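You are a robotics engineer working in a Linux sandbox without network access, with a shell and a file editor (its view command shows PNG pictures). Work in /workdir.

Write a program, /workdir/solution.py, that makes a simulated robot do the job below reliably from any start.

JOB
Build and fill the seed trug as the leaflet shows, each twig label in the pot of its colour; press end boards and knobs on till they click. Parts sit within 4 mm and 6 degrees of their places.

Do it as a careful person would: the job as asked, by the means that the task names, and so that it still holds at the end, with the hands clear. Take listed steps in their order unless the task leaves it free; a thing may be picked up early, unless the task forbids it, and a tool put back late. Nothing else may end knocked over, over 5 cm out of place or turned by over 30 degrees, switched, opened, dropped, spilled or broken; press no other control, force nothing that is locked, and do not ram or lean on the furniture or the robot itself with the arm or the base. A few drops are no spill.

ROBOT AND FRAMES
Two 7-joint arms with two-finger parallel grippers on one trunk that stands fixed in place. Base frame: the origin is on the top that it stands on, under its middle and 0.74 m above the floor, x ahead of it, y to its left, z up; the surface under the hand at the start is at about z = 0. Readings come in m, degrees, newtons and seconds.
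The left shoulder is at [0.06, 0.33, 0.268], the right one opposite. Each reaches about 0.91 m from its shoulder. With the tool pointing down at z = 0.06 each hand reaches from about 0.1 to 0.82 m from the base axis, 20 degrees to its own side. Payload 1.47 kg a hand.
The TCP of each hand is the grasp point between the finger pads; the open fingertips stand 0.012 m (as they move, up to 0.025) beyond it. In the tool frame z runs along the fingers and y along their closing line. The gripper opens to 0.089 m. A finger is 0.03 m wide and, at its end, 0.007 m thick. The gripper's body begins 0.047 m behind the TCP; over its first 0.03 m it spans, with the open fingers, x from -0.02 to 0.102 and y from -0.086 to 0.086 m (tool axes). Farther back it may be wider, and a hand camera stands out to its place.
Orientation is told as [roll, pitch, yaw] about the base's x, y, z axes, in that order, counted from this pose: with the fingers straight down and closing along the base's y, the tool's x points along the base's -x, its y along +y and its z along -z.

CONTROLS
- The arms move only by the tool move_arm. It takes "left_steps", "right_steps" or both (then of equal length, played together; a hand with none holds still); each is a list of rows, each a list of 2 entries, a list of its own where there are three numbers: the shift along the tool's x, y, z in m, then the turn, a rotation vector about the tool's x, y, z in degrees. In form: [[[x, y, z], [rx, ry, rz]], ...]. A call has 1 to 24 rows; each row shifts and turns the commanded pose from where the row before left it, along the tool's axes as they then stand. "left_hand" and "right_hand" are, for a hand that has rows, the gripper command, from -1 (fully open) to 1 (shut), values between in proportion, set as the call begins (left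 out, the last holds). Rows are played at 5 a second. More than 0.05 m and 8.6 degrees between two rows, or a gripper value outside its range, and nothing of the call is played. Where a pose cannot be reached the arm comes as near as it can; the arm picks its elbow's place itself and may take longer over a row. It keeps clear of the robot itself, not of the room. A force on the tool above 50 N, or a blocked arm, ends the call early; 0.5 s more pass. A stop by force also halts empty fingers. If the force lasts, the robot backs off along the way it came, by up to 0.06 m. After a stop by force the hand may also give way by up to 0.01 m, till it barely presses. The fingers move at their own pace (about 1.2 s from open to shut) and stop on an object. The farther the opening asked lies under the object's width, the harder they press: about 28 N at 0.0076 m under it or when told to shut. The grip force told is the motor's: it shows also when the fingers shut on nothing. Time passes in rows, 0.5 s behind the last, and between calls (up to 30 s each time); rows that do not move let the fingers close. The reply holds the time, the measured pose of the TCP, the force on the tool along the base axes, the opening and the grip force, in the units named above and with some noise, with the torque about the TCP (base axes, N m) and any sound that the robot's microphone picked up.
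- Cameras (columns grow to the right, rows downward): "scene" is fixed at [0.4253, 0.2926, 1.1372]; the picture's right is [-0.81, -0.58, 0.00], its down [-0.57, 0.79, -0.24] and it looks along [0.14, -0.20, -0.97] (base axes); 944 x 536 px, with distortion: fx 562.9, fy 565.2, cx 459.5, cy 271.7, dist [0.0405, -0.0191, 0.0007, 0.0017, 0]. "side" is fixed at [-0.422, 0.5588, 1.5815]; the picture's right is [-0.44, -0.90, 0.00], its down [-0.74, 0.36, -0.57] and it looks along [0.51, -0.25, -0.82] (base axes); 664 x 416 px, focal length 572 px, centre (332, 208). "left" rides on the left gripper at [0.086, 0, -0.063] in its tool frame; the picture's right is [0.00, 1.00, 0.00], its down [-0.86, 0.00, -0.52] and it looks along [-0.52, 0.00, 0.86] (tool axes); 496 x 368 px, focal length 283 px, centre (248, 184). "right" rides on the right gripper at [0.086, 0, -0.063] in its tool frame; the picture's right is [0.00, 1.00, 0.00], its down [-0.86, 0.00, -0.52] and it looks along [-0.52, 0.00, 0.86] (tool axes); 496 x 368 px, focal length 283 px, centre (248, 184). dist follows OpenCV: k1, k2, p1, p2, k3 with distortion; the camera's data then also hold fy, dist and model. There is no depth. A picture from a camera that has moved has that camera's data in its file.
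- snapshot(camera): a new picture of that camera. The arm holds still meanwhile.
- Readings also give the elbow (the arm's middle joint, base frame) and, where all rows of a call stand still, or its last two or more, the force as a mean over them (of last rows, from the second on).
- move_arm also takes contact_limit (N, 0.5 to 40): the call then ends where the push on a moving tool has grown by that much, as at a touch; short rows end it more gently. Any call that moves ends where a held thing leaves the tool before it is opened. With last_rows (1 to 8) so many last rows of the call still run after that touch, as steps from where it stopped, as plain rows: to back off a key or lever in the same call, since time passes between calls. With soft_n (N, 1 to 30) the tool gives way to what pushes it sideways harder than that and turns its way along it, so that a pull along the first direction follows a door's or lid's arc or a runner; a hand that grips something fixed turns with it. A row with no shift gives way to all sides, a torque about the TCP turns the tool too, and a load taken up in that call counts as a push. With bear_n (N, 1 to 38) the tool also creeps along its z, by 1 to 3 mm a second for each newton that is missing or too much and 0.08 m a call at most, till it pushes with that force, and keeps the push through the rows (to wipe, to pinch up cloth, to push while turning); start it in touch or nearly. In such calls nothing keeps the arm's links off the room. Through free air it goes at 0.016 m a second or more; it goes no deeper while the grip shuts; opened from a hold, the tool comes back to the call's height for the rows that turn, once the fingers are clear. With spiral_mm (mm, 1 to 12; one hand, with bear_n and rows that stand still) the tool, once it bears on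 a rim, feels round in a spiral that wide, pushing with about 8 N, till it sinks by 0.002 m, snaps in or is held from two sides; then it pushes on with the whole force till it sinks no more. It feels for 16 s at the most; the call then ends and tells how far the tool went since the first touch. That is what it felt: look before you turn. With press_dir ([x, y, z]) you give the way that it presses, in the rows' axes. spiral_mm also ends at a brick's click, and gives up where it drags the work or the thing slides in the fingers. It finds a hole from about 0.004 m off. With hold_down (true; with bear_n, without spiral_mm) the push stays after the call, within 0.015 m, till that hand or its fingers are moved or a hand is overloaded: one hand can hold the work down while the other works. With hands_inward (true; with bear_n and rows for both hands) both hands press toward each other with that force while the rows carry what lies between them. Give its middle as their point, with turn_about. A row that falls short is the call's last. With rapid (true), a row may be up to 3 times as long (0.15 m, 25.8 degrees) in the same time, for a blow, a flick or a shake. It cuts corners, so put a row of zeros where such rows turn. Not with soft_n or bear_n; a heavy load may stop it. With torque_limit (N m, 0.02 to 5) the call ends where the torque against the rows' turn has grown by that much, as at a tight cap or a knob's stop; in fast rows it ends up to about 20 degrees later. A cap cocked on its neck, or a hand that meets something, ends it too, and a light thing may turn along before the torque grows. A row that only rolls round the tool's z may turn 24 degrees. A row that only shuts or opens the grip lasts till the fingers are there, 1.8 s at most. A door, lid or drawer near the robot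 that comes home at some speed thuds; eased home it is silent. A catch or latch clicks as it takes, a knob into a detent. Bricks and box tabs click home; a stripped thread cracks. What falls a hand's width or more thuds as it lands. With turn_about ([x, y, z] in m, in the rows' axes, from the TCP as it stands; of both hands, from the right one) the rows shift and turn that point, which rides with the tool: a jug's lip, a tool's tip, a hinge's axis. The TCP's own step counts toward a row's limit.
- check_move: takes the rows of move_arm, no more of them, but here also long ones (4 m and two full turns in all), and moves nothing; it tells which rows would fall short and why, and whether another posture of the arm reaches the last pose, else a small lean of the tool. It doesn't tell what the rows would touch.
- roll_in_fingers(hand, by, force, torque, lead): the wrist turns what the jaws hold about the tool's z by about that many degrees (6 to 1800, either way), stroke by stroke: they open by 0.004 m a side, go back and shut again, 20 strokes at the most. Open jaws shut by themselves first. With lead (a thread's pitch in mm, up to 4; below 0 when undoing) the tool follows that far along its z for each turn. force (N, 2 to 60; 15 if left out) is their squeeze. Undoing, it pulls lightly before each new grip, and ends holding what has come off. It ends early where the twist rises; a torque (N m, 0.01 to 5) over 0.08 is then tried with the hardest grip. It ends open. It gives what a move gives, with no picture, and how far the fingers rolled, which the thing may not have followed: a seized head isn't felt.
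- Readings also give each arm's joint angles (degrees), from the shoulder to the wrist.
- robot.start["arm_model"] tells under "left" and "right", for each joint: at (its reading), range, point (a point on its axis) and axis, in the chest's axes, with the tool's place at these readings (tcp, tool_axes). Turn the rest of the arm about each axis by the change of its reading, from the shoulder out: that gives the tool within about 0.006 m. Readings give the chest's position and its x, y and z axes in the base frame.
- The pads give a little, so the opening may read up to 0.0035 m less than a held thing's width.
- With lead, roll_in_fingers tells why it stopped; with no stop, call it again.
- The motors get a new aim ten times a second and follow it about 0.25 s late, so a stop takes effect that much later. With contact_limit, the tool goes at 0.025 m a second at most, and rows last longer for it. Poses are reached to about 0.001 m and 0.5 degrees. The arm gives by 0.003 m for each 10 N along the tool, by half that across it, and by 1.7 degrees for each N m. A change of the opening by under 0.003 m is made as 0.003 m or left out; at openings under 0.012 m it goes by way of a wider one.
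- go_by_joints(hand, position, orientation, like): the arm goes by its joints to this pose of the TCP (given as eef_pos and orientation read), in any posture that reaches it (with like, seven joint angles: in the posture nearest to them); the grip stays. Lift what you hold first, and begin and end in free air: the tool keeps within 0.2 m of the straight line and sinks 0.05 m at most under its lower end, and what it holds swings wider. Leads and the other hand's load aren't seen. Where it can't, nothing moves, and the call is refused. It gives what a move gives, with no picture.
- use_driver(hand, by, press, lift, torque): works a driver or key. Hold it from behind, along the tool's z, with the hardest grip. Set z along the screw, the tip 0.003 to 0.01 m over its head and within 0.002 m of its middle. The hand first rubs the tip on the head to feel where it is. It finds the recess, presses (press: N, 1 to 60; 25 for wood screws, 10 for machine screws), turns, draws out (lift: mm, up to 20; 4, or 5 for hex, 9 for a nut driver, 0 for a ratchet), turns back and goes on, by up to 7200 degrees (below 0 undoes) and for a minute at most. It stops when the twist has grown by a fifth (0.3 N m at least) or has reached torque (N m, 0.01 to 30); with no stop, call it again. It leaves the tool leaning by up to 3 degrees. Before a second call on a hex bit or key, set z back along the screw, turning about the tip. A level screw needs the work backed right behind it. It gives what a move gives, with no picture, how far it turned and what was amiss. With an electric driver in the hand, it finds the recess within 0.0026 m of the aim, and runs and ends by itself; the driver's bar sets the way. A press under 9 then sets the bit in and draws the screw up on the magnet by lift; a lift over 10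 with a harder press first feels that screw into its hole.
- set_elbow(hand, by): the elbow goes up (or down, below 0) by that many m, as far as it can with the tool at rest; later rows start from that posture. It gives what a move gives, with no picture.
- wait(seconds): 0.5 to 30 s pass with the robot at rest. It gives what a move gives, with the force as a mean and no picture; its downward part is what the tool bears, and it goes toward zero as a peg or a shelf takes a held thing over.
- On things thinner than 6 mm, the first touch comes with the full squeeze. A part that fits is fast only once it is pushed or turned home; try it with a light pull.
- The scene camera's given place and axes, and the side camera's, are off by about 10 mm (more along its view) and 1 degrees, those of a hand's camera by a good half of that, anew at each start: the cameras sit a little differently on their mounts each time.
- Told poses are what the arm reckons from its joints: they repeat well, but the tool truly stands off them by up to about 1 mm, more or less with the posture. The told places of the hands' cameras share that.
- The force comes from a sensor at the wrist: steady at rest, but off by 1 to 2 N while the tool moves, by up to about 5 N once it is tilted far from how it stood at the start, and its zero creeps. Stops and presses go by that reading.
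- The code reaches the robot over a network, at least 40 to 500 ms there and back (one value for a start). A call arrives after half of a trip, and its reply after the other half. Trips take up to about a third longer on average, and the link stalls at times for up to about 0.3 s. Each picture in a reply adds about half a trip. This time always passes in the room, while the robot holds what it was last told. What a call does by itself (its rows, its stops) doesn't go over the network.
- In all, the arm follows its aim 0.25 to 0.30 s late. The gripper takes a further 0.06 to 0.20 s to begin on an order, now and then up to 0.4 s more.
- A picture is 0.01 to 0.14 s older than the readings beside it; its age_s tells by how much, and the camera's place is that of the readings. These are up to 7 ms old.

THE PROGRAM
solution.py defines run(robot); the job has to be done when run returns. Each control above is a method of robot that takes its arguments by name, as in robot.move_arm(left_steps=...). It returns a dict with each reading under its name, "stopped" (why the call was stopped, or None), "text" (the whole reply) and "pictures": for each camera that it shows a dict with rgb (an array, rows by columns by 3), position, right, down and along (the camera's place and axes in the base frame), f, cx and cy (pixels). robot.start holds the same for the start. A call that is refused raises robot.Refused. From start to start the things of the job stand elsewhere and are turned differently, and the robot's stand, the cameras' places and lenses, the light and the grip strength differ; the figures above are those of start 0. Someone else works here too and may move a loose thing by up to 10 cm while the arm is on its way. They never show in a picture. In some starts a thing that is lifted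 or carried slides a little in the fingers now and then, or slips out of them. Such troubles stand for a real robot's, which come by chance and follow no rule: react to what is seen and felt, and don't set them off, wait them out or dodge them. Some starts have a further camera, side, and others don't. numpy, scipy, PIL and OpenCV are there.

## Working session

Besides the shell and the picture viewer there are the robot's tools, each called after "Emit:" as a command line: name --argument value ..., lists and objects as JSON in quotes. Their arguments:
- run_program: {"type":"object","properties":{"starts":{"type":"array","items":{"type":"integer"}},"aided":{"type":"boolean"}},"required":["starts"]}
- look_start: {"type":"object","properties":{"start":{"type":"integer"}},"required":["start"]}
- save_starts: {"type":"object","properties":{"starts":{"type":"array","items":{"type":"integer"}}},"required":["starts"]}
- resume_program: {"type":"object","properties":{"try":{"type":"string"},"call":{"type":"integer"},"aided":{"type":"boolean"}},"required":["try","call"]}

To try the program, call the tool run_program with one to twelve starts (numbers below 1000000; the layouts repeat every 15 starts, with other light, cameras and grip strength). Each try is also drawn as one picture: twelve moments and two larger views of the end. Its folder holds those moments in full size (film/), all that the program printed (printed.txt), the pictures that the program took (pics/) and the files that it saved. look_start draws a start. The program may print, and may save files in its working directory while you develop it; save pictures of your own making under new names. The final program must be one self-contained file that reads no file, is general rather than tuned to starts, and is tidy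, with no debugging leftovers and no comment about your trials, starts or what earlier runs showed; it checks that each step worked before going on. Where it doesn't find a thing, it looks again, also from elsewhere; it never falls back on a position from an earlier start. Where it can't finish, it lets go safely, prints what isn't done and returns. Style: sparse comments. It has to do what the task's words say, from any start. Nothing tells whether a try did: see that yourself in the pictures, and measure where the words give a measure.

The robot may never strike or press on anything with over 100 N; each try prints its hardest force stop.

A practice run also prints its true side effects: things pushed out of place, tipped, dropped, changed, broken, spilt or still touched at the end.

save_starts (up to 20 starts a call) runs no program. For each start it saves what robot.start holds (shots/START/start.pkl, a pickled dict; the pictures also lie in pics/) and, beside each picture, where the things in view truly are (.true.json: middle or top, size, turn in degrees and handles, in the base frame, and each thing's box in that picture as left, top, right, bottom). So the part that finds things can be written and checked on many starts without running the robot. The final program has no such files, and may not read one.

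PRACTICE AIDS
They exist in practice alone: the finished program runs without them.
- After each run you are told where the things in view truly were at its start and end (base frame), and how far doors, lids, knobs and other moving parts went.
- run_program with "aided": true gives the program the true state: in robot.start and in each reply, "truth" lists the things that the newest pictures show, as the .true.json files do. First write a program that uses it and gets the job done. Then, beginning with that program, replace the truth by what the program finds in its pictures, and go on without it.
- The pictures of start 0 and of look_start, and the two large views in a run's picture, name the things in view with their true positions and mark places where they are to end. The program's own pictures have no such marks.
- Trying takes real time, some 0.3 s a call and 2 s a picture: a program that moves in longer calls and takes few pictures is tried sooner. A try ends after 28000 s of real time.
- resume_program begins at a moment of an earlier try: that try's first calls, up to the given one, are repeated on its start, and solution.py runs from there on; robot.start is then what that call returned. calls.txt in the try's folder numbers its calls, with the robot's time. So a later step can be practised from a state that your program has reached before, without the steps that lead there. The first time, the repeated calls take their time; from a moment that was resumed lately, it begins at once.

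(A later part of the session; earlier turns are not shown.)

```bash
cd /workdir && cat src/50_hand.py
```

```text
# ---------------------------------------------------------------- moving

STILL = [[0.0, 0.0, 0.0], [0.0, 0.0, 0.0]]
ROW_SHIFT, ROW_TURN = 0.04, 8.0
SLIDING = np.array([1, 0, 1, 0, 1, 0])
LEVERS = np.array([1.0, 1.0, 0.7, 0.8, 0.4, 0.5, 0.25])


class Barred(Trouble):
    """An arm cannot get to where it was sent."""


def eased(rows):
    """Fractions along a stretch that would take this many rows at full speed, with a soft start and end."""
    steps = np.arange(int(np.ceil(rows + 1.2)))
    speed = np.minimum(1, (np.minimum(steps, steps[::-1]) + 0.6) / 1.8)
    return np.cumsum(speed) / speed.sum()


def straight(start, goal, step):
    way = untwist(inverse(start) @ goal)
    rows = max(apart(start, goal) / step, angle_between(start, goal) / ROW_TURN * ROW_SHIFT / 2 / step)
    return [start @ twist(way * part) for part in eased(rows)]


def gaps_at(boxes, poses, obstacles, most):
    """For each pose, the gap between the boxes there and the obstacles."""
    return boxes.at(poses).gaps(obstacles, most).reshape(-1, len(boxes)).min(1)


def room(boxes, poses, obstacles, most=0.05):
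    """The same, with the table as a further obstacle."""
    return np.minimum(gaps_at(boxes, poses, obstacles, most), boxes.at(poses).bottom().reshape(-1, len(boxes)).min(1))


class Hand:
    """One arm with its gripper and camera."""

    def __init__(self, bench, name):
        self.bench, self.name, self.camera = bench, name, Camera()
        self.arm = Arm(bench.state["arm_model"][name], bench.state["chest position"])
        self.held, self.grasp, self.grip, self.held_width = None, None, None, 0.0
        self.stand, self.failed = None, []
        side = np.sign(self.arm.shoulder[1])
        self.aloft = np.array([self.arm.sign * side * 66.0, -25, 0, 111, 0, 94, 0])
        self.parked = np.array([self.arm.sign * side * 66.0, -6, 0, 114, 0, 82, 0])

    def reading(self, key):
        return np.array(self.bench.state[f"{self.name}_{key}"], float)

    @property
    def other(self):
        return next(hand for hand in self.bench.hands if hand is not self)

    @property
    def pose(self):
        pose = shift(*self.reading("eef_pos"))
        pose[:3, :3] = Rotation.from_euler("xyz", self.reading("orientation"), degrees=True).as_matrix()
        return pose @ FINGERS_DOWN

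    @property
    def joints(self):
        return self.reading("joint angles")

    @property
    def opening(self):
        return float(self.reading("grip_width"))

    def body(self, joints=None):
        pose = self.pose if joints is None else self.arm.tool(joints)
        links = self.arm.links(self.joints if joints is None else joints)
        return join([*links, self.arm.column, hand_boxes(self.opening).at(pose)])

    def body_to_stay(self):
        """Its body where it stands if it holds something, else where it would wait."""
        return self.body(None if self.held else self.parked)

    def tool_boxes(self):
        boxes = hand_boxes(self.opening)
        if self.held:
            sunk = inverse(self.pose) @ raised(self.held.pose, -0.02)
            boxes += self.held.shape.boxes.at([self.grip, sunk])
        return boxes

    def take(self, thing, grasp):
        thing.rest_on(None)
        self.held, self.grasp, self.held_width = thing, grasp, self.opening
        self.grip = inverse(self.pose) @ thing.pose @ grasp.entry @ inverse(grasp.pose)
        self.square_grip()

    def grip_slack(self):
        """How far the held part may sit off its grip; the turn of a small one is too hard to see."""
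        size = np.ptp(self.held.shape.edges["point"], axis=0).max()
        return GRIPPED * [1, 1, 1, 1, min(size / 0.06, 1) ** 2, 1] if self.grasp.firm else SETTLED

    def grasp_as_held(self):
        grasp = copy.copy(self.grasp)
        grasp.pose = inverse(self.grip)
        return grasp

    def square_grip(self):
        """The flat pads leave a part only a slide along them and a turn about their closing line."""
        if self.grasp.firm:
            self.grip = twist(untwist(self.grip @ self.grasp.pose) * SLIDING) @ inverse(self.grasp.pose)
        self.held.move(self.pose @ self.grip)

    def oddness(self, poses):
        """How many samples of its outline have to speak for each of these poses of the held part, to be believed."""
        pads = self.pose @ shift(z=0.012)
        changes = poses @ inverse(self.pose @ self.grip) @ pads - pads
        aside, drop = np.linalg.norm(changes[:, :2, 3], axis=1), abs(changes[:, 2, 3])
        return 800 * aside + 150 * drop + 25 * np.linalg.norm(changes[:, :3, 0], axis=1)

    def likely_slides(self, views, samples):
        """The poses to which the held part may have slid in the fingers that fit the views best."""
        pads = self.pose @ shift(z=0.012)
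        down = unit(-UP @ pads[:3, :3] * [1, 0, 1])
        moves = np.array([[*(down * drop + np.cross(down, [0, aside, 0])), 0, np.radians(angle), 0]
                          for drop in np.arange(-0.009, 0.042, 0.0015) for aside in (0, -0.003, 0.003, -0.007, 0.007)
                          for angle in (0, -3, 3, -6, 6, -10, 10, *range(-45, -10, 5), *range(15, 50, 5))])
        poses = pads @ twist(moves) @ inverse(pads) @ self.pose @ self.grip
        masks = {view: view.free_of(view.body) for view in views}
        scores = samples * outline_scores(masks, self.held.whole(), poses, 400) - self.oddness(poses)
        chosen = []
        for k in np.argsort(-scores)[:200]:
            if all(abs((moves[k] - moves[other]) / GRIPPED).max() > 0.9 for other in chosen):
                chosen.append(k)
        return poses[chosen[:3]]

    def sight_load(self, views):
        """Measures in the views how the part sits in the fingers."""
        thing, things = self.held, self.bench.things

        def fitted(pose):
            thing.move(pose)
            fit(views, {thing: self.grip_slack()}, things, (6, 4, 2.5, 1.5), axes={thing: self.pose})
            return thing.pose, *support(views, [thing], things)

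        self.square_grip()
        tries = [fitted(thing.pose)]
        samples = max(tries[0][2], 15)
        if tries[0][1] < 0.9:
            tries += [fitted(pose) for pose in self.likely_slides(views, samples)]
        poses, shares, _ = map(np.array, zip(*tries))
        thing.move(poses[np.argmax(samples * shares - self.oddness(poses))])
        self.grip = inverse(self.pose) @ thing.pose

    def call(self, method, **arguments):
        try:
            self.bench.state = getattr(self.bench.robot, method)(**arguments)
        except self.bench.robot.Refused as refusal:
            raise Barred(f"the {self.name} arm refused a move: {refusal}") from None
        self.bench.clicks += "snap" in self.bench.state["text"]
        for hand in self.bench.hands:
            hand.mind_load(hand is self and "left the tool" in (self.bench.state["stopped"] or ""))
        return self.bench.state["stopped"]

    def mind_load(self, gone):
        if self.held:
            self.held.move(self.pose @ self.grip)
            if gone or self.opening < self.held_width - 0.004:
                thing, self.held = self.held, None
                self.bench.lose(thing)
                raise Trouble(f"the {thing} slipped out of the {self.name} hand")

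    def play(self, rows, opening=None, **options):
        if opening is not None:
            options[f"{self.name}_hand"] = float(np.clip(1 - 2 * opening / FULL_OPENING, -1, 1))
        return self.call("move_arm", **{f"{self.name}_steps": rows}, **options)

    def rows_through(self, poses):
        steps = [untwist(inverse(a) @ b) for a, b in zip([self.pose, *poses], poses)]
        return [[step[:3].tolist(), np.degrees(step[3:]).tolist()] for step in steps]

    def follow(self, poses, **options):
        """Leads the tool through the poses; returns why it stopped early, if it did."""
        for part in np.array_split(poses, -(-len(poses) // 22)):
            stopped = self.play(self.rows_through(part) + [STILL] * 2, **options)
            if stopped:
                return stopped
        return None

    def glide(self, goal, step=0.015, **options):
        return self.follow(straight(self.pose, goal, step), **options)

    def is_at(self, goal, within=0.003):
        return apart(self.pose, goal) < within and angle_between(self.pose, goal) < within * 600

    def arrive(self, goal, within=0.002):
        """Takes up what is left of the way to the goal."""
        for _ in range(2):
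            if self.is_at(goal, within) or not self.is_at(goal, 0.025) or self.glide(goal, contact_limit=4):
                break
        if not self.is_at(goal):
            raise Barred(f"the {self.name} arm fell short")

    def bear(self, force, spiral=0, rows=()):
        """Presses straight down with this force, giving way sideways or else feeling round in a spiral."""
        self.play([STILL] * (4 if rows else 8) + list(rows), bear_n=force, press_dir=(-UP @ self.pose[:3, :3]).tolist(),
                  **({"spiral_mm": spiral} if spiral else {"soft_n": 10 if rows else 1.5}))

    def set_opening(self, opening):
        if abs(opening - self.opening) > 0.002:
            self.play([STILL], opening)

    def arm_room(self, postures, obstacles, most=0.05):
        """The gap between the arm's links and the obstacles; the shoulder counts once the tall leaflet is found."""
        links = self.arm.links(postures)[0 if self.bench.all_of(LEAFLET) else 1:]
        return np.min([np.minimum(link.gaps(obstacles, most), link.bottom()).reshape(len(postures), -1).min(1)
                       for link in links], 0)

    def robot_room(self, postures, tool, other):
        """The gap between this arm with its tool and the rest of the robot, at each posture."""
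        own = gaps_at(tool, self.arm.tool(postures), MAST + other + self.arm.column + self.arm.crown, 0.06)
        return np.minimum(own, self.arm_room(postures, MAST + other, 0.06) + 0.02)

    def lifted(self, near, free):
        """Free ways up from this posture, drawn aside where need be, and back along the tool."""
        pose = self.arm.tool(near)[0]
        outward = unit((pose[:3, 3] - self.arm.shoulder) * [1, 1, 0])
        asides = [outward * pull for pull in (0, -0.03, -0.07, -0.12, -0.2, -0.3, 0.05, 0.12)]
        asides += [apply(turn("z", yaw), outward * 0.09) for yaw in (150, 210, 110, 250, 60, 300)]
        groups = [[shift(*(aside + UP * height)) @ pose for aside in asides] for height in (0.04, 0.09, 0.16, 0.24, 0.34)]
        groups += [[pose @ shift(z=-back)] for back in (0.08, 0.16) if lean_of(pose) < 165]
        ways = [[near]]
        for joints, fine in (self.arm.solve(group, near) for group in groups):
            further = (way + [posture] for posture in joints[fine & (abs(joints[:, 6] - near[6]) < 90)]
                       for way in (ways[0], ways[-1]) if free(way[-1], posture))
            ways.extend(itertools.islice(further, 1))
        return ways

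    def between(self, start, goal):
        """Postures close together on the joints' direct way."""
        poses = self.arm.tool(np.linspace(start, goal, 7))
        pace = max(apart(a, b) + angle_between(a, b) / 400 for a, b in zip(poses, poses[1:]))
        return np.linspace(start, goal, 3 + int(6 * pace / 0.02))

    def ways(self, start, goal, free):
        """Lists of postures to go by, from the most direct to ever wider detours."""
        yield [start, goal]
        ups, downs = self.lifted(start, free), self.lifted(goal, free)
        pairs = [(ups[i], downs[j]) for i, j in sorted(itertools.product(range(len(ups)), range(len(downs))), key=sum)]
        for up, down in pairs:
            yield up + down[::-1]
        for up, down in pairs:
            yield up + [np.r_[way[-1][0], self.aloft[1:6], way[-1][6]] for way in (up, down)] + down[::-1]

    def explore(self, start, goal, clear):
        """Grows a tree of random moves from either end till the two meet; returns the way, or None."""
        def grow(tree, toward):
            path = min(tree, key=lambda path: np.linalg.norm((path[-1] - toward) * LEVERS))
            postures = self.between(path[-1], toward)
            count = np.logical_and.accumulate(clear(postures)).sum()
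            if count == len(postures) or count > 3:
                tree.append(path + [toward if count == len(postures) else postures[count * 2 // 3]])
                return tree[-1]
            return path

        trees = [[start]], [[goal]]
        for turn_of in range(400):
            own, other = trees[turn_of % 2], trees[1 - turn_of % 2]
            toward = own[CHANCE.integers(len(own))][-1] + CHANCE.normal(size=7) * CHANCE.choice([3, 8, 20]) / LEVERS
            if CHANCE.random() < 0.3:
                toward[:6] = self.aloft[:6] + CHANCE.normal(size=6) * [50, 10, 0, 10, 20, 20]
            toward[2] *= 0.2
            path = grow(own, toward.clip(*self.arm.limits.T))
            back = grow(other, path[-1])
            if back[-1] is path[-1]:
                return (path + back[-2::-1])[::-1 if turn_of % 2 else 1]
        return None

    def route(self, goal, thorough):
        """Postures to go by on a free way to the goal posture, or None."""
        start = self.joints
        tool, obstacles, other = self.tool_boxes(), self.bench.obstacles(self.held), self.other.body()
        ends = self.arm.tool([start, goal])

        def gaps(postures):
            poses = self.arm.tool(postures)
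            return np.array([room(tool, poses, Boxes(), 1.0), room(tool, poses, obstacles),
                             self.arm_room(postures, obstacles), self.robot_room(postures, tool, other)])

        at_ends, verdicts = gaps(np.array([start, goal])), {}

        def clear(postures, berth):
            """The gaps asked for grow from what there is at either end."""
            poses = self.arm.tool(postures)
            away = (np.linalg.norm(poses[:, None, :3, 3] - ends[:, :3, 3], axis=2)
                    + 0.06 * np.linalg.norm(poses[:, None, :3, :3] - ends[:, :3, :3], axis=(2, 3)))
            grown = at_ends[:, None] - 0.004 + np.multiply.outer([0.3, 0.15, 0.07, 0.07], (away - 0.04).clip(0))
            return (gaps(postures) > np.minimum(grown.min(2), [[0.07], [berth], [berth], [min(berth, 0.025)]])).all(0)

        def free(a, b, berth):
            key = (frozenset((a.tobytes(), b.tobytes())), berth)
            if key not in verdicts:
                verdicts[key] = clear(self.between(a, b), berth).all()
            return verdicts[key]

        usual, least = self.bench.berth, self.bench.berth * 0.6
        for berth, tries in ((0.045, 20), (usual, None), (least, None if thorough else 0)):
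            ways = self.ways(start, goal, functools.partial(free, berth=min(berth, usual)))
            for way in itertools.islice(ways, tries):
                legs = list(zip(way, way[1:]))
                if all(free(*leg, berth) for leg in (legs[-1], *legs[:-1])):
                    return way[1:]
        path = self.explore(start, goal, functools.partial(clear, berth=least)) if thorough else None
        if not path:
            return None
        way = [0]
        while way[-1] < len(path) - 1:
            here = way[-1]
            further = (k for k in range(len(path) - 1, here + 1, -1) if free(path[here], path[k], least))
            way.append(next(further, here + 1))
        return [path[k] for k in way[1:]]

    def repose(self, joints):
        """Goes to a posture by the joints, which keeps the elbow up."""
        pose = self.arm.tool(joints)[0] @ inverse(FINGERS_DOWN)
        return self.call("go_by_joints", hand=self.name, position=pose[:3, 3].tolist(), like=joints.tolist(),
                         orientation=Rotation.from_matrix(pose[:3, :3]).as_euler("xyz", degrees=True).tolist())

    def swing(self, goal):
        """Takes the joints' direct way to a posture, in stretches that are nearly straight."""
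        postures = self.between(self.joints, goal)
        poses = self.arm.tool(postures)
        points = poses[:, :3, 3]
        bulge = np.linalg.norm(np.cross(points - points[0], unit(points[-1] - points[0])), axis=1).max()
        if bulge > 0.13 or points[:, 2].min() < points[[0, -1], 2].min() - 0.03:
            self.swing(postures.mean(0))
            self.swing(goal)
        elif abs(goal - self.joints).max() > 12 or not self.is_at(poses[-1]):
            try:
                stopped = self.repose(goal)
            except Barred:
                stopped = self.follow(poses[1:])
            if stopped:
                raise Trouble(f"the {self.name} arm was stopped on its way: {stopped}")

    def go(self, joints, make_room=True, thorough=True):
        """Goes to a posture by a free way; the other arm makes room if it has to."""
        self.withdraw()
        other = self.other
        movable = make_room and not other.held and not other.is_parked()
        blocked = movable and self.robot_room(joints[None], self.tool_boxes(), other.body())[0] < 0.02
        way = None if blocked else self.route(joints, thorough and not movable)
        if way is None and movable:
            try:
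                other.go(other.parked, False)
            except Barred:
                self.go(self.parked, False)
                other.go(other.parked, False)
            way = self.route(joints, thorough)
        if way is None:
            raise Barred(f"no free way for the {self.name} arm")
        for posture in way:
            self.swing(posture)

    def travel(self, joints, thorough=True):
        try:
            self.go(joints, thorough=thorough)
            self.arrive(self.arm.tool(joints)[0])
        except Trouble as trouble:
            if thorough or not isinstance(trouble, Barred):
                self.failed.append(joints)
            raise

    def dislike(self, joints):
        """A cost for postures like those that did not work out."""
        return sum(3.0 * ramp(abs(joints - failed).max(-1), span, 0) for failed in self.failed for span in (4, 6, 30))

    def prepare_fingers(self, opening):
        """Sets the opening of the empty hand, at the nearest place where the fingers have the room for it."""
        self.withdraw()
        if abs(opening - self.opening) > 0.002:
            swept = join([hand_boxes(width) for width in np.linspace(self.opening, opening, 6)])
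            postures = [way[-1] for way in self.lifted(self.joints, lambda a, b: True)] + [self.parked]
            first = np.argmax(room(swept, self.arm.tool(postures), self.bench.clutter() + self.other.body()) > 0.005)
            if first:
                self.go(postures[first])
            self.set_opening(opening)

    def approach(self, stand):
        self.travel(stand.joints_above)
        self.stand = stand

    def withdraw(self):
        """Rises straight out of the stand at which the hand has worked."""
        rise = (self.stand.above - self.pose)[:3, 3] @ self.stand.up if self.stand else 0.0
        if rise > 0.003 and self.glide(raised(self.pose, rise, self.stand.up), 0.01):
            raise Trouble(f"the {self.name} hand is caught")
        self.stand = None

    def is_parked(self):
        return self.is_at(self.arm.tool(self.parked)[0], 0.02)

    def park(self):
        if not self.is_parked():
            self.go(self.parked)
```

```bash
cd /workdir && cat src/40_sight.py
```

```text
# ---------------------------------------------------------------- seeing

TABLE = ((-0.14, 1.1), (-0.46, 0.46))
TABLE_TOP = block(0, 20, -380, 380, -1, 0).at([shift(x) for x in np.arange(-0.04, 0.96, 0.02)])
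LOOKALIKES = {"wood": ("dark",), "any": SURFACES, "red": ("ruddy",), "ruddy": ("red",), "green": ("sage",),
              "sage": ("green",), "white": ("pale",), "pale": ("white",), "soil": ("dark",)}
RESTING = np.array([0.02, 0.02, 0.0002, 0.001, 0.001, 0.2])
NUDGED = np.array([0.003, 0.003, 0.0002, 0.001, 0.001, 0.03])
MOUNTING = np.array([0.008, 0.008, 0.012, 0.017, 0.017, 0.017])
POSTURE = np.array([0.0006, 0.0006, 0.0006, 0.0015, 0.0015, 0.0015])
SETTLED = np.array([0.003, 0.003, 0.003, 0.06, 0.06, 0.06])
GRIPPED = np.array([0.004, 0.0005, 0.004, 0.004, 0.06, 0.004])


def ramp(values, zero, one):
    return np.clip((values - zero) / (one - zero), 0, 1)


def blurred(image, size):
    return cv2.blur(image.astype(np.float32), (size, size))


def grid(xs, ys, step):
    x, y = np.meshgrid(np.arange(*xs, step), np.arange(*ys, step))
    return np.stack([x.ravel(), y.ravel(), np.zeros(x.size)], 1)


class Camera:
    """What is learned about a camera: how it sits on its mount, and how it shows the table's blue."""

    def __init__(self):
        self.pose = np.eye(4)
        self.table = None


class View:
    """One picture, with the robot's body as it stood then."""

    def __init__(self, picture, camera, body):
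        self.camera, self.body, self.nudge = camera, body, np.eye(4)
        self.told = shift(*picture["position"])
        axes = np.transpose([picture["right"], picture["down"], picture["along"]])
        self.told[:3, :3] = Rotation.from_matrix(axes).as_matrix()
        self.lens = np.array([[picture["f"], 0, picture["cx"] - 0.5],
                              [0, picture.get("fy", picture["f"]), picture["cy"] - 0.5], [0, 0, 1]])
        rgb = np.asarray(picture["rgb"], np.float32)
        self.size = np.array(rgb.shape[1::-1])
        if "dist" in picture:
            maps = cv2.initUndistortRectifyMap(self.lens, np.array(picture["dist"], float), None, self.lens,
                                               tuple(self.size), cv2.CV_32FC1)
            rgb = cv2.remap(rgb, *maps, cv2.INTER_CUBIC, borderMode=cv2.BORDER_REPLICATE).clip(0, 255)
        self.rgb = rgb
        logs = np.log(cv2.GaussianBlur(rgb, (0, 0), 0.8) + 2)
        if camera.table is None:
            spots = grid((0.15, 0.85), (-0.3, 0.3), 0.01)
            colours = self.read(logs, self.project(spots[self.frames(spots)]))
            blue = colours[:, 2] - colours[:, 0]
            camera.table = np.median(colours[blue > np.percentile(blue, 80) - 0.15], 0)
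        self.logs = logs - camera.table
        self.surfaces = self.sort_surfaces()

    def sort_surfaces(self):
        r, g, b = self.logs.transpose(2, 0, 1)
        red, warm, light = r - g, r - b, (r + g + b) / 3
        timber = ramp(warm, 0.55, 0.7) * ramp(red, 0.1, 0.2) * ramp(red, 1.0, 0.8)
        other = ramp(np.hypot(red, b - g), 0.12, 0.25)
        other = np.maximum(other, ramp(light, -0.7, -1.0))
        pale = ramp(warm, 0.25, 0.38) * ramp(warm, 0.78, 0.65) * ramp(light, -1.0, -0.7) * ramp(red, 0.05, 0.14)
        ink = (cv2.dilate(light, np.ones((7, 7))) - light > 0.5) & (cv2.dilate(pale, np.ones((7, 7))) > 0.5)
        printed = ramp(blurred(ink, 25), 0.03, 0.1) * ramp(blurred(other < 0.25, 25), 0.3, 0.15)
        layers = [0 * r, other, other, timber, pale,
                  ramp(g - (r + b) / 2, 0.09, 0.15) * ramp(red, 0.2, 0.1),
                  timber * ramp(light, 0.0, -0.2), ramp(red, 0.6, 0.8) * ramp(b - g, 0.25, 0.1),
                  ramp(warm, 0.15, 0.4) * ramp(light, -0.35, -0.65) * ramp(red, 0.95, 0.7) * ramp(red, -0.1, 0.1),
                  ramp(blurred(printed, 70), 0.5, 0.7)]
        for paint in PAINTS.values():
            likeness = (red + 1j * (b - g)) / complex(*paint)
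            depth = ramp(abs(likeness), 0.45, 0.65) * ramp(abs(likeness), 2.0, 1.6)
            layers.append(depth * ramp(abs(np.angle(likeness)) * min(np.hypot(*paint) + 0.15, 1), 0.42, 0.25))
        return np.array([(255 * layer).astype(np.uint8) for layer in layers])

    @property
    def pose(self):
        return self.told @ self.camera.pose @ self.nudge

    @property
    def eye(self):
        return self.pose[:3, 3]

    def project(self, points):
        rays = apply(inverse(self.pose), points) @ self.lens.T
        return rays[..., :2] / np.maximum(rays[..., 2:], 1e-3)

    def frames(self, points, margin=4):
        pixels = self.project(points)
        ahead = apply(inverse(self.pose), points)[..., 2] > 0.02
        return ahead & ((pixels > margin) & (pixels < self.size - 1 - margin)).all(-1)

    @staticmethod
    def read(image, pixels):
        x, y = np.rint(pixels).astype(int).T
        return image[y.clip(0, image.shape[0] - 1), x.clip(0, image.shape[1] - 1)]

    def free_of(self, boxes):
        """A mask of the pixels that these boxes do not cover."""
        mask = np.ones(self.size[::-1], np.uint8)
        corners = boxes.corners()
        ahead = apply(inverse(self.pose), corners)[..., 2] > 0.004
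        for pixels, keep in zip(self.project(corners), ahead):
            if keep.sum() > 2:
                cv2.fillConvexPoly(mask, cv2.convexHull(pixels[keep].clip(-20000, 20000).astype(np.int32)), 0)
        mask[[0, -1]] = mask[:, [0, -1]] = 0
        return mask

    def outline(self, shape, poses, mask, samples):
        """For each pose, at how many samples the shape's colour ends on its outline, and out of how many."""
        edges = shape.edges[shape.edges["surface"] > 0][:samples]
        relative = (inverse(self.pose) @ poses).astype(np.float32)
        eyes = -(relative[:, None, :3, 3] @ relative[:, :3, :3])[:, 0]
        first, second = (eyes @ face.T > (face * edges["point"]).sum(1) for face in edges["faces"].transpose(1, 0, 2))
        pose, sample = np.nonzero(first != second)
        cameras = (self.lens.astype(np.float32) @ relative[:, :3])[pose]
        shown, free = [], 1
        for offset in (-edges["depth"][:, None], np.maximum(edges["depth"][:, None], 0.005)):
            points = np.c_[edges["point"] + edges["out"] * offset, np.ones(len(edges))].astype(np.float32)
            rays = np.einsum("nij,nj->in", cameras, points[sample])
            x, y = (rays[:2] / np.maximum(rays[2], 1e-4) + 0.5).clip(0, self.size[:, None] - 1).astype(int)
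            shown.append(self.surfaces[edges["surface"][sample], y, x] / 255)
            free = free * mask[y, x]
        found = np.bincount(pose, free * shown[0] * (1 - 0.8 * shown[1]), len(poses))
        return found, np.bincount(pose, 0.35 + 0.65 * free, len(poses))

    def find(self, shape, rest, covered, around=None, within=0.14):
        """Where the shape shows best, resting on the table as `rest` does, and how well."""
        mask = self.free_of(self.body + covered)
        step = 0.006 if shape.name == LEAFLET.name else 0.004
        spots = grid(*TABLE, step) if around is None else grid(*np.add.outer(around[:2], (-within, within)), step)
        heart = apply(rest, shape.heart)
        hearts = spots + heart * UP
        pixels = self.project(hearts)
        standing = lean_of(rest) < 1
        shows = self.read(self.surfaces[shape.heart_surface if standing else SURFACES.index("any")], pixels) > 70
        spots = spots[self.frames(hearts) & shows & (self.read(mask, pixels) > 0)]
        centred = shift(-heart[0], -heart[1]) @ rest
        turn_step = np.degrees(1.7 * step / max(shape.radius, 0 if standing else 0.045))
        yaws = np.arange(0, (shape.repeat if standing else 360) or 1, turn_step)
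        turned = np.array([turn("z", yaw) @ centred for yaw in yaws])
        if shape.name == LEAFLET.name and len(spots):
            turned = turned[turned[:, :3, :3] @ LEAFLET_FACE[:3, 2] @ unit(self.eye - np.median(spots, 0)) > 0.5]

        def spread(some, scale):
            turns = CHANCE.normal(size=(len(some), 1)) * np.radians(turn_step) * scale * 0.6 * (len(yaws) > 1)
            some[:, :3, :3] = Rotation.from_rotvec(turns * UP).as_matrix() @ some[:, :3, :3]
            some[:, :2, 3] += CHANCE.normal(size=(len(some), 2)) * step * scale * 0.6
            return some

        return best_pose({self: mask}, shape, turned, spots, spread)

    def misfits(self, surface, things):
        """For each pixel, how much it speaks against a part that is not among the things having this surface there."""
        like = [SURFACES.index(name) for name in LOOKALIKES.get(SURFACES[surface], ())] + [surface]
        alike = [thing for thing in things if np.isin(thing.edges()["surface"], like).any()]
        on_table = 1 - self.free_of(TABLE_TOP)
        unknown, bare = (self.free_of(self.body + join(thing.boxes().grown(2 * MM) for thing in some)) & on_table
                         for some in (alike, things))
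        shows = cv2.morphologyEx((self.surfaces[surface] > 128) & unknown, cv2.MORPH_OPEN, np.ones((3, 3)))
        return np.minimum(np.sqrt(cv2.distanceTransform(1 - shows, cv2.DIST_L2, 3) / 30), np.where(bare, 1.0, 0.4))

    def visible_edges(self, thing, others):
        """The thing's edge samples that show in this view, and which of them lie on its outline."""
        edges = placed(thing.edges(), thing.pose)
        sight = unit(self.eye - edges["point"])
        facing = np.einsum("nij,nj->ni", edges["faces"], sight) > 0
        outline = facing[:, 0] != facing[:, 1]
        keep = (outline | (facing[:, 0] & edges["sharp"])) & self.frames(edges["point"], 6)
        keep &= (abs((sight * edges["along"]).sum(1)) < 0.95) & (edges["surface"] != SURFACES.index("soil"))
        edges, outline, sight = edges[keep], outline[keep], sight[keep]
        lifted = edges["point"] + 0.3 * MM * edges["out"] + MM * sight
        keep = ~(thing.solid() + others + self.body).hide(self.eye, lifted)
        return edges[keep], outline[keep]

    def tint(self, thing, others):
        """The colour of the thing's paint as (weight, red, blue), if it shows."""
        points = apply(thing.pose, PAINTED[thing.shape])
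        points = points[self.frames(points)]
        points = points[~(others + self.body).hide(self.eye, points)]
        if len(points) < len(PAINTED[thing.shape]) / 3:
            return []
        r, g, b = self.read(self.logs, self.project(points)).T
        return [(len(points) / np.linalg.norm(points[0] - self.eye) ** 4, np.median(r - g), np.median(b - g))]

    def hollowness(self, pose, others):
        """How much darker than its rim the middle of a knob's underside shows; 0 if that cannot be seen."""
        rings = apply(pose, [[apply(turn("z", yaw), (r, 0, 0)) for yaw in range(0, 360, 30)] for r in (0.002, 0.007)])
        if (unit(self.eye - pose[:3, 3]) @ pose[:3, 2] > -0.4 or not self.frames(rings).all()
                or (others + self.body).hide(self.eye, rings[0]).any()):
            return 0.0
        middle, rim = (np.median(self.read(self.logs[..., 0], self.project(ring))) for ring in rings)
        return rim - middle - 0.3

    def grain(self, pose, others):
        """Samples of how much browner the floor shows on the streaks of its grain than straight across from them."""
        pairs = [apply(pose, STREAKS * [1, side, 1]) for side in (1, -1)]
        shows = np.all([self.frames(points) & ~(others + self.body).hide(self.eye, points) for points in pairs], 0)
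        on, opposite = (self.read(self.logs, self.project(points)) @ [1, 0, -1] for points in pairs)
        return (on - opposite)[shows]

    def bare_table(self):
        """Spots on the table, and how far round each of them it shows bare."""
        spots = grid(*TABLE, 0.005)
        bare = (self.read(self.surfaces[SURFACES.index("any")], self.project(spots)) < 60) & self.frames(spots)
        bare = np.pad(bare.reshape(len(np.unique(spots[:, 1])), -1).astype(np.uint8), 1)
        return spots, 0.005 * cv2.distanceTransform(cv2.medianBlur(bare, 3), cv2.DIST_L2, 5)[1:-1, 1:-1].ravel()

    def match(self, edges, outline, reach):
        """Where the picture has an edge within reach of each sample: pixels, normals and weights."""
        pixels = self.project(edges["point"])
        along = unit(self.project(edges["point"] + MM * edges["along"]) - pixels)
        normals = along[:, ::-1] * [-1, 1]
        outward = self.project(edges["point"] + MM * edges["out"]) - pixels
        normals *= np.where((outward * normals).sum(1) < 0, -1, 1)[:, None]
        offsets = np.arange(-reach - 2, reach + 2.01, 0.5)
        line = pixels[:, None] + normals[:, None] * offsets[:, None]
        profile = np.mean([cv2.remap(self.rgb, (line + along[:, None] * k).astype(np.float32), None, cv2.INTER_CUBIC,
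                                     borderMode=cv2.BORDER_REPLICATE) for k in (-1, 0, 1)], 0)
        slope = np.linalg.norm(profile[:, 4:-2] - profile[:, 2:-4], axis=2)
        strength = slope[:, 1:-1] / (25 + profile[:, 4:-4].mean(2))
        peaks = (slope[:, 1:-1] >= slope[:, 2:]) & (slope[:, 1:-1] > slope[:, :-2])
        x, y = np.rint(line).clip(0, self.size - 1).astype(int).transpose(2, 0, 1)
        own = self.surfaces[edges["surface"][:, None], y, x] / 255
        fits = 0.15 + (own[:, :-8] - own[:, 8:]).clip(0) * outline[:, None]
        scores = np.sqrt(strength) * peaks * fits * np.exp(-(offsets[4:-4] / reach) ** 2)
        rows, best = np.arange(len(edges)), scores.argmax(1)
        a, b, c = (slope[rows, best + k] for k in range(3))
        found = offsets[4:-4][best] + (0.25 * (a - c) / (a - 2 * b + c - 1e-9)).clip(-0.5, 0.5)
        weights = ramp(strength[rows, best], 0.04, 0.25) * peaks[rows, best]
        return pixels + normals * found[:, None], normals, weights


def outline_scores(masks, shape, poses, samples):
    """How well the shape's outline shows at each pose, in the free parts of the views."""
    parts = np.array_split(poses, len(poses) * samples // 100000 + 1)
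    found, count = np.sum([np.hstack([view.outline(shape, part, mask, samples) for part in parts])
                           for view, mask in masks.items()], 0)
    return found / (count + 1)


def best_pose(masks, shape, turned, shifts, spread):
    """The pose, near one of the turned poses after one of the shifts, at which the outline shows best, and how well."""
    if not len(turned) or not len(shifts):
        return None, 0.0

    def scores(some, samples):
        return outline_scores(masks, shape, some, samples)

    def best(some, samples, keep):
        return some[np.argsort(-scores(some, samples))[:keep]]

    def moved(poses, by):
        poses[..., :3, 3] += by
        return poses

    total = (shape.edges["surface"] > 0).sum()
    samples = min(total, max(24, total // 12, 1500000 // len(turned) // len(shifts)))
    rough = np.array([scores(moved(np.tile(pose, (len(shifts), 1, 1)), shifts), samples) for pose in turned])
    i, j = np.unravel_index(np.argsort(-rough, None)[:4000], rough.shape)
    poses = best(moved(turned[i], shifts[j]), min(total, max(300, total // 3)), 60)
    for scale, keep in ((1.0, 20), (0.6, 8), (0.3, 1)):
        poses = best(np.concatenate([poses, spread(np.repeat(poses, 400 // len(poses), 0), scale)]), total, keep)
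    return poses[0], scores(poses, total)[0]


def tumbled_poses(views, shape, spot, things):
    """Different poses near the spot, turned any way, at which the shape shows best in the views."""
    points, surfaces = shape.skin()
    middle = (points.min(0) + points.max(0)) / 2
    points = points - middle
    sizes = np.sqrt((np.cross(points[:, None], np.eye(3)) ** 2).sum(2).mean(0))
    maps = {surface: [view.misfits(surface, things) for view in views] for surface in set(surfaces)}
    masks = {view: view.free_of(view.body) for view in views}
    flips = np.array([turn(axis, angle) for axis in "xyz" for angle in (90, 180, 270)])

    def misfit(surface, where):
        return np.mean([view.read(misfits, view.project(where)).T for view, misfits in zip(views, maps[surface])], 0)

    def best(poses, keep, spacing, sharp):
        world = points @ poses[:, :3, :3].transpose(0, 2, 1) + poses[:, None, :3, 3]
        lowest = world[..., 2].min(1)
        costs = sum(misfit(surface, world[:, surfaces == surface]).sum(1) for surface in maps) / len(points)
        costs += np.maximum(lowest, -50 * lowest) + 0.3 * np.linalg.norm(poses[:, :2, 3] - spot[:2], axis=1)
        if sharp:
            costs -= 0.6 * outline_scores(masks, shape, poses @ shift(*-middle), 200)
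        chosen, order = [], np.argsort(costs)
        while len(order) and len(chosen) < keep:
            chosen.append(order[0])
            order = order[abs(world[order, :12] - world[order[0], :12]).max((1, 2)) > spacing]
        return poses[chosen]

    def favourites(ranked, count):
        return ranked[(len(ranked) * CHANCE.random(count) ** 2).astype(int)]

    cloud = spot + CHANCE.uniform((-0.17, -0.17, 0), (0.17, 0.17, 0.12), (200000, 3))
    anchors = np.concatenate([CHANCE.choice(np.flatnonzero(surfaces == surface), 30000 // len(maps)) for surface in maps])
    poses = twist(np.c_[0 * points[anchors], Rotation.random(len(anchors), CHANCE).as_rotvec()])
    for surface in maps:
        own = surfaces[anchors] == surface
        poses[own, :3, 3] = favourites(cloud[np.argsort(misfit(surface, cloud))[:int(2e5 * sizes.max() ** 2)]], own.sum())
    poses[:, :3, 3] -= np.einsum("nij,nj->ni", poses[:, :3, :3], points[anchors])
    poses = best(poses, 200, 0.01, False)
    for k, step in enumerate(np.geomspace(0.02, 0.001, 14)):
        noise = CHANCE.normal(size=(3000, 6)) * np.r_[1, 1, 1, 1 / sizes] * step * CHANCE.random((3000, 1))
        varied = [favourites(poses, 3000) @ twist(noise), *poses[:20, None] @ flips]
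        poses = best(np.concatenate([poses, *varied]), 200 - 12 * k, 0.006, k > 3)
    return best(poses, 8, 0.009, True) @ shift(*-middle)


def solids(things, but=None):
    return join([thing.solid().grown(MM) for thing in things if thing is not but])


def leverage(frame, points, pulls):
    pulls = pulls @ frame[:3, :3]
    return np.c_[pulls, np.cross(apply(inverse(frame), points), pulls)]


def fit(views, slack, things, reaches=(4, 3, 2, 1.5), cameras=(), axes=None):
    """Moves each thing in `slack`, within its slack, till the edges of it and its load lie on those in the views.

    The listed cameras are set right on their mounts as well. The slack counts along the base's axes, or in the
    frames in `axes`. Returns the standard deviations that remain for each thing.
    """
    unknowns = [*slack, *cameras, *views]
    place = {unknown: slice(6 * k, 6 * k + 6) for k, unknown in enumerate(unknowns)}
    stiffness = np.concatenate([*slack.values(), *[MOUNTING] * len(cameras), *[POSTURE] * len(views)]) ** -2.0
    moved = np.concatenate([np.zeros(6 * len(slack)), *[untwist(camera.pose) for camera in cameras],
                            *[untwist(view.nudge) for view in views]])

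    def frame_of(thing):
        return (axes or {}).get(thing, shift(*apply(thing.pose, thing.shape.heart)))

    owners = {part: thing for thing in sorted(slack, key=lambda t: -len(t.with_load())) for part in thing.with_load()}
    for reach in reaches:
        matches = []
        for part, owner in owners.items():
            others = solids(things, part)
            for view in views:
                edges, outline = view.visible_edges(part, others)
                use = outline | (reach < 5)
                if use.sum() > 2:
                    found = view.match(edges[use], outline[use], reach)
                    matches.append((view, part, owner, apply(inverse(part.pose), edges["point"][use]), *found))
        for _ in range(4):
            normal, pull = np.diag(stiffness), -stiffness * moved
            for view, part, owner, local, pixels, normals, weights in matches:
                points = apply(part.pose, local)
                here, seen = view.project(points), apply(inverse(view.pose), points)
                misses = ((pixels - here) * normals).sum(1)
                pulls = np.c_[normals * view.lens[0, 0], -((here - view.lens[:2, 2]) * normals).sum(1)] / seen[:, 2:]
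                pulls = pulls @ view.pose[:3, :3].T
                rows = {owner: leverage(frame_of(owner), points, pulls), view: -leverage(view.pose, points, pulls)}
                if view.camera in cameras:
                    rows[view.camera] = rows[view]
                weights = weights / (1 + (misses / (0.3 * reach)) ** 2) ** 2 / 0.7 ** 2
                index = np.r_[tuple(place[unknown] for unknown in rows)]
                jacobian = np.hstack(list(rows.values()))
                normal[np.ix_(index, index)] += jacobian.T * weights @ jacobian
                pull[index] += jacobian.T @ (weights * misses)
            step = np.linalg.solve(normal, pull)
            moved += step
            poses = {part: frame_of(owner) @ twist(step[place[owner]]) @ inverse(frame_of(owner)) @ part.pose
                     for part, owner in owners.items()}
            for part, pose in poses.items():
                part.pose = pose
            for camera in cameras:
                camera.pose = camera.pose @ twist(step[place[camera]])
            for view in views:
                view.nudge = view.nudge @ twist(step[place[view]])
    deviations = np.sqrt(np.diag(np.linalg.inv(normal)))
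    return {thing: deviations[place[thing]] for thing in slack}


def support(views, parts, things):
    """The share of the parts' outlines that the views bear out, and the number of samples that this rests on."""
    hits = []
    for part, view in itertools.product(parts, views):
        edges, outline = view.visible_edges(part, solids(things, part))
        edges = edges[outline & (edges["surface"] > 0)]
        if len(edges):
            near = max(1.2, 1.1 * MM * view.lens[0, 0] / apart(view.pose, part.pose))
            pixels, normals, weights = view.match(edges, np.ones(len(edges), bool), np.ceil(2 * near))
            misses = abs(((pixels - view.project(edges["point"])) * normals).sum(1))
            x, y = np.rint(pixels - 2 * normals).clip(0, view.size - 1).astype(int).T
            hits.append((misses < near) & (weights > 0.15) & (view.surfaces[edges["surface"], y, x] > 60))
    hits = np.concatenate([[], *hits])
    return (hits.mean() if len(hits) else 0.0), len(hits)
```

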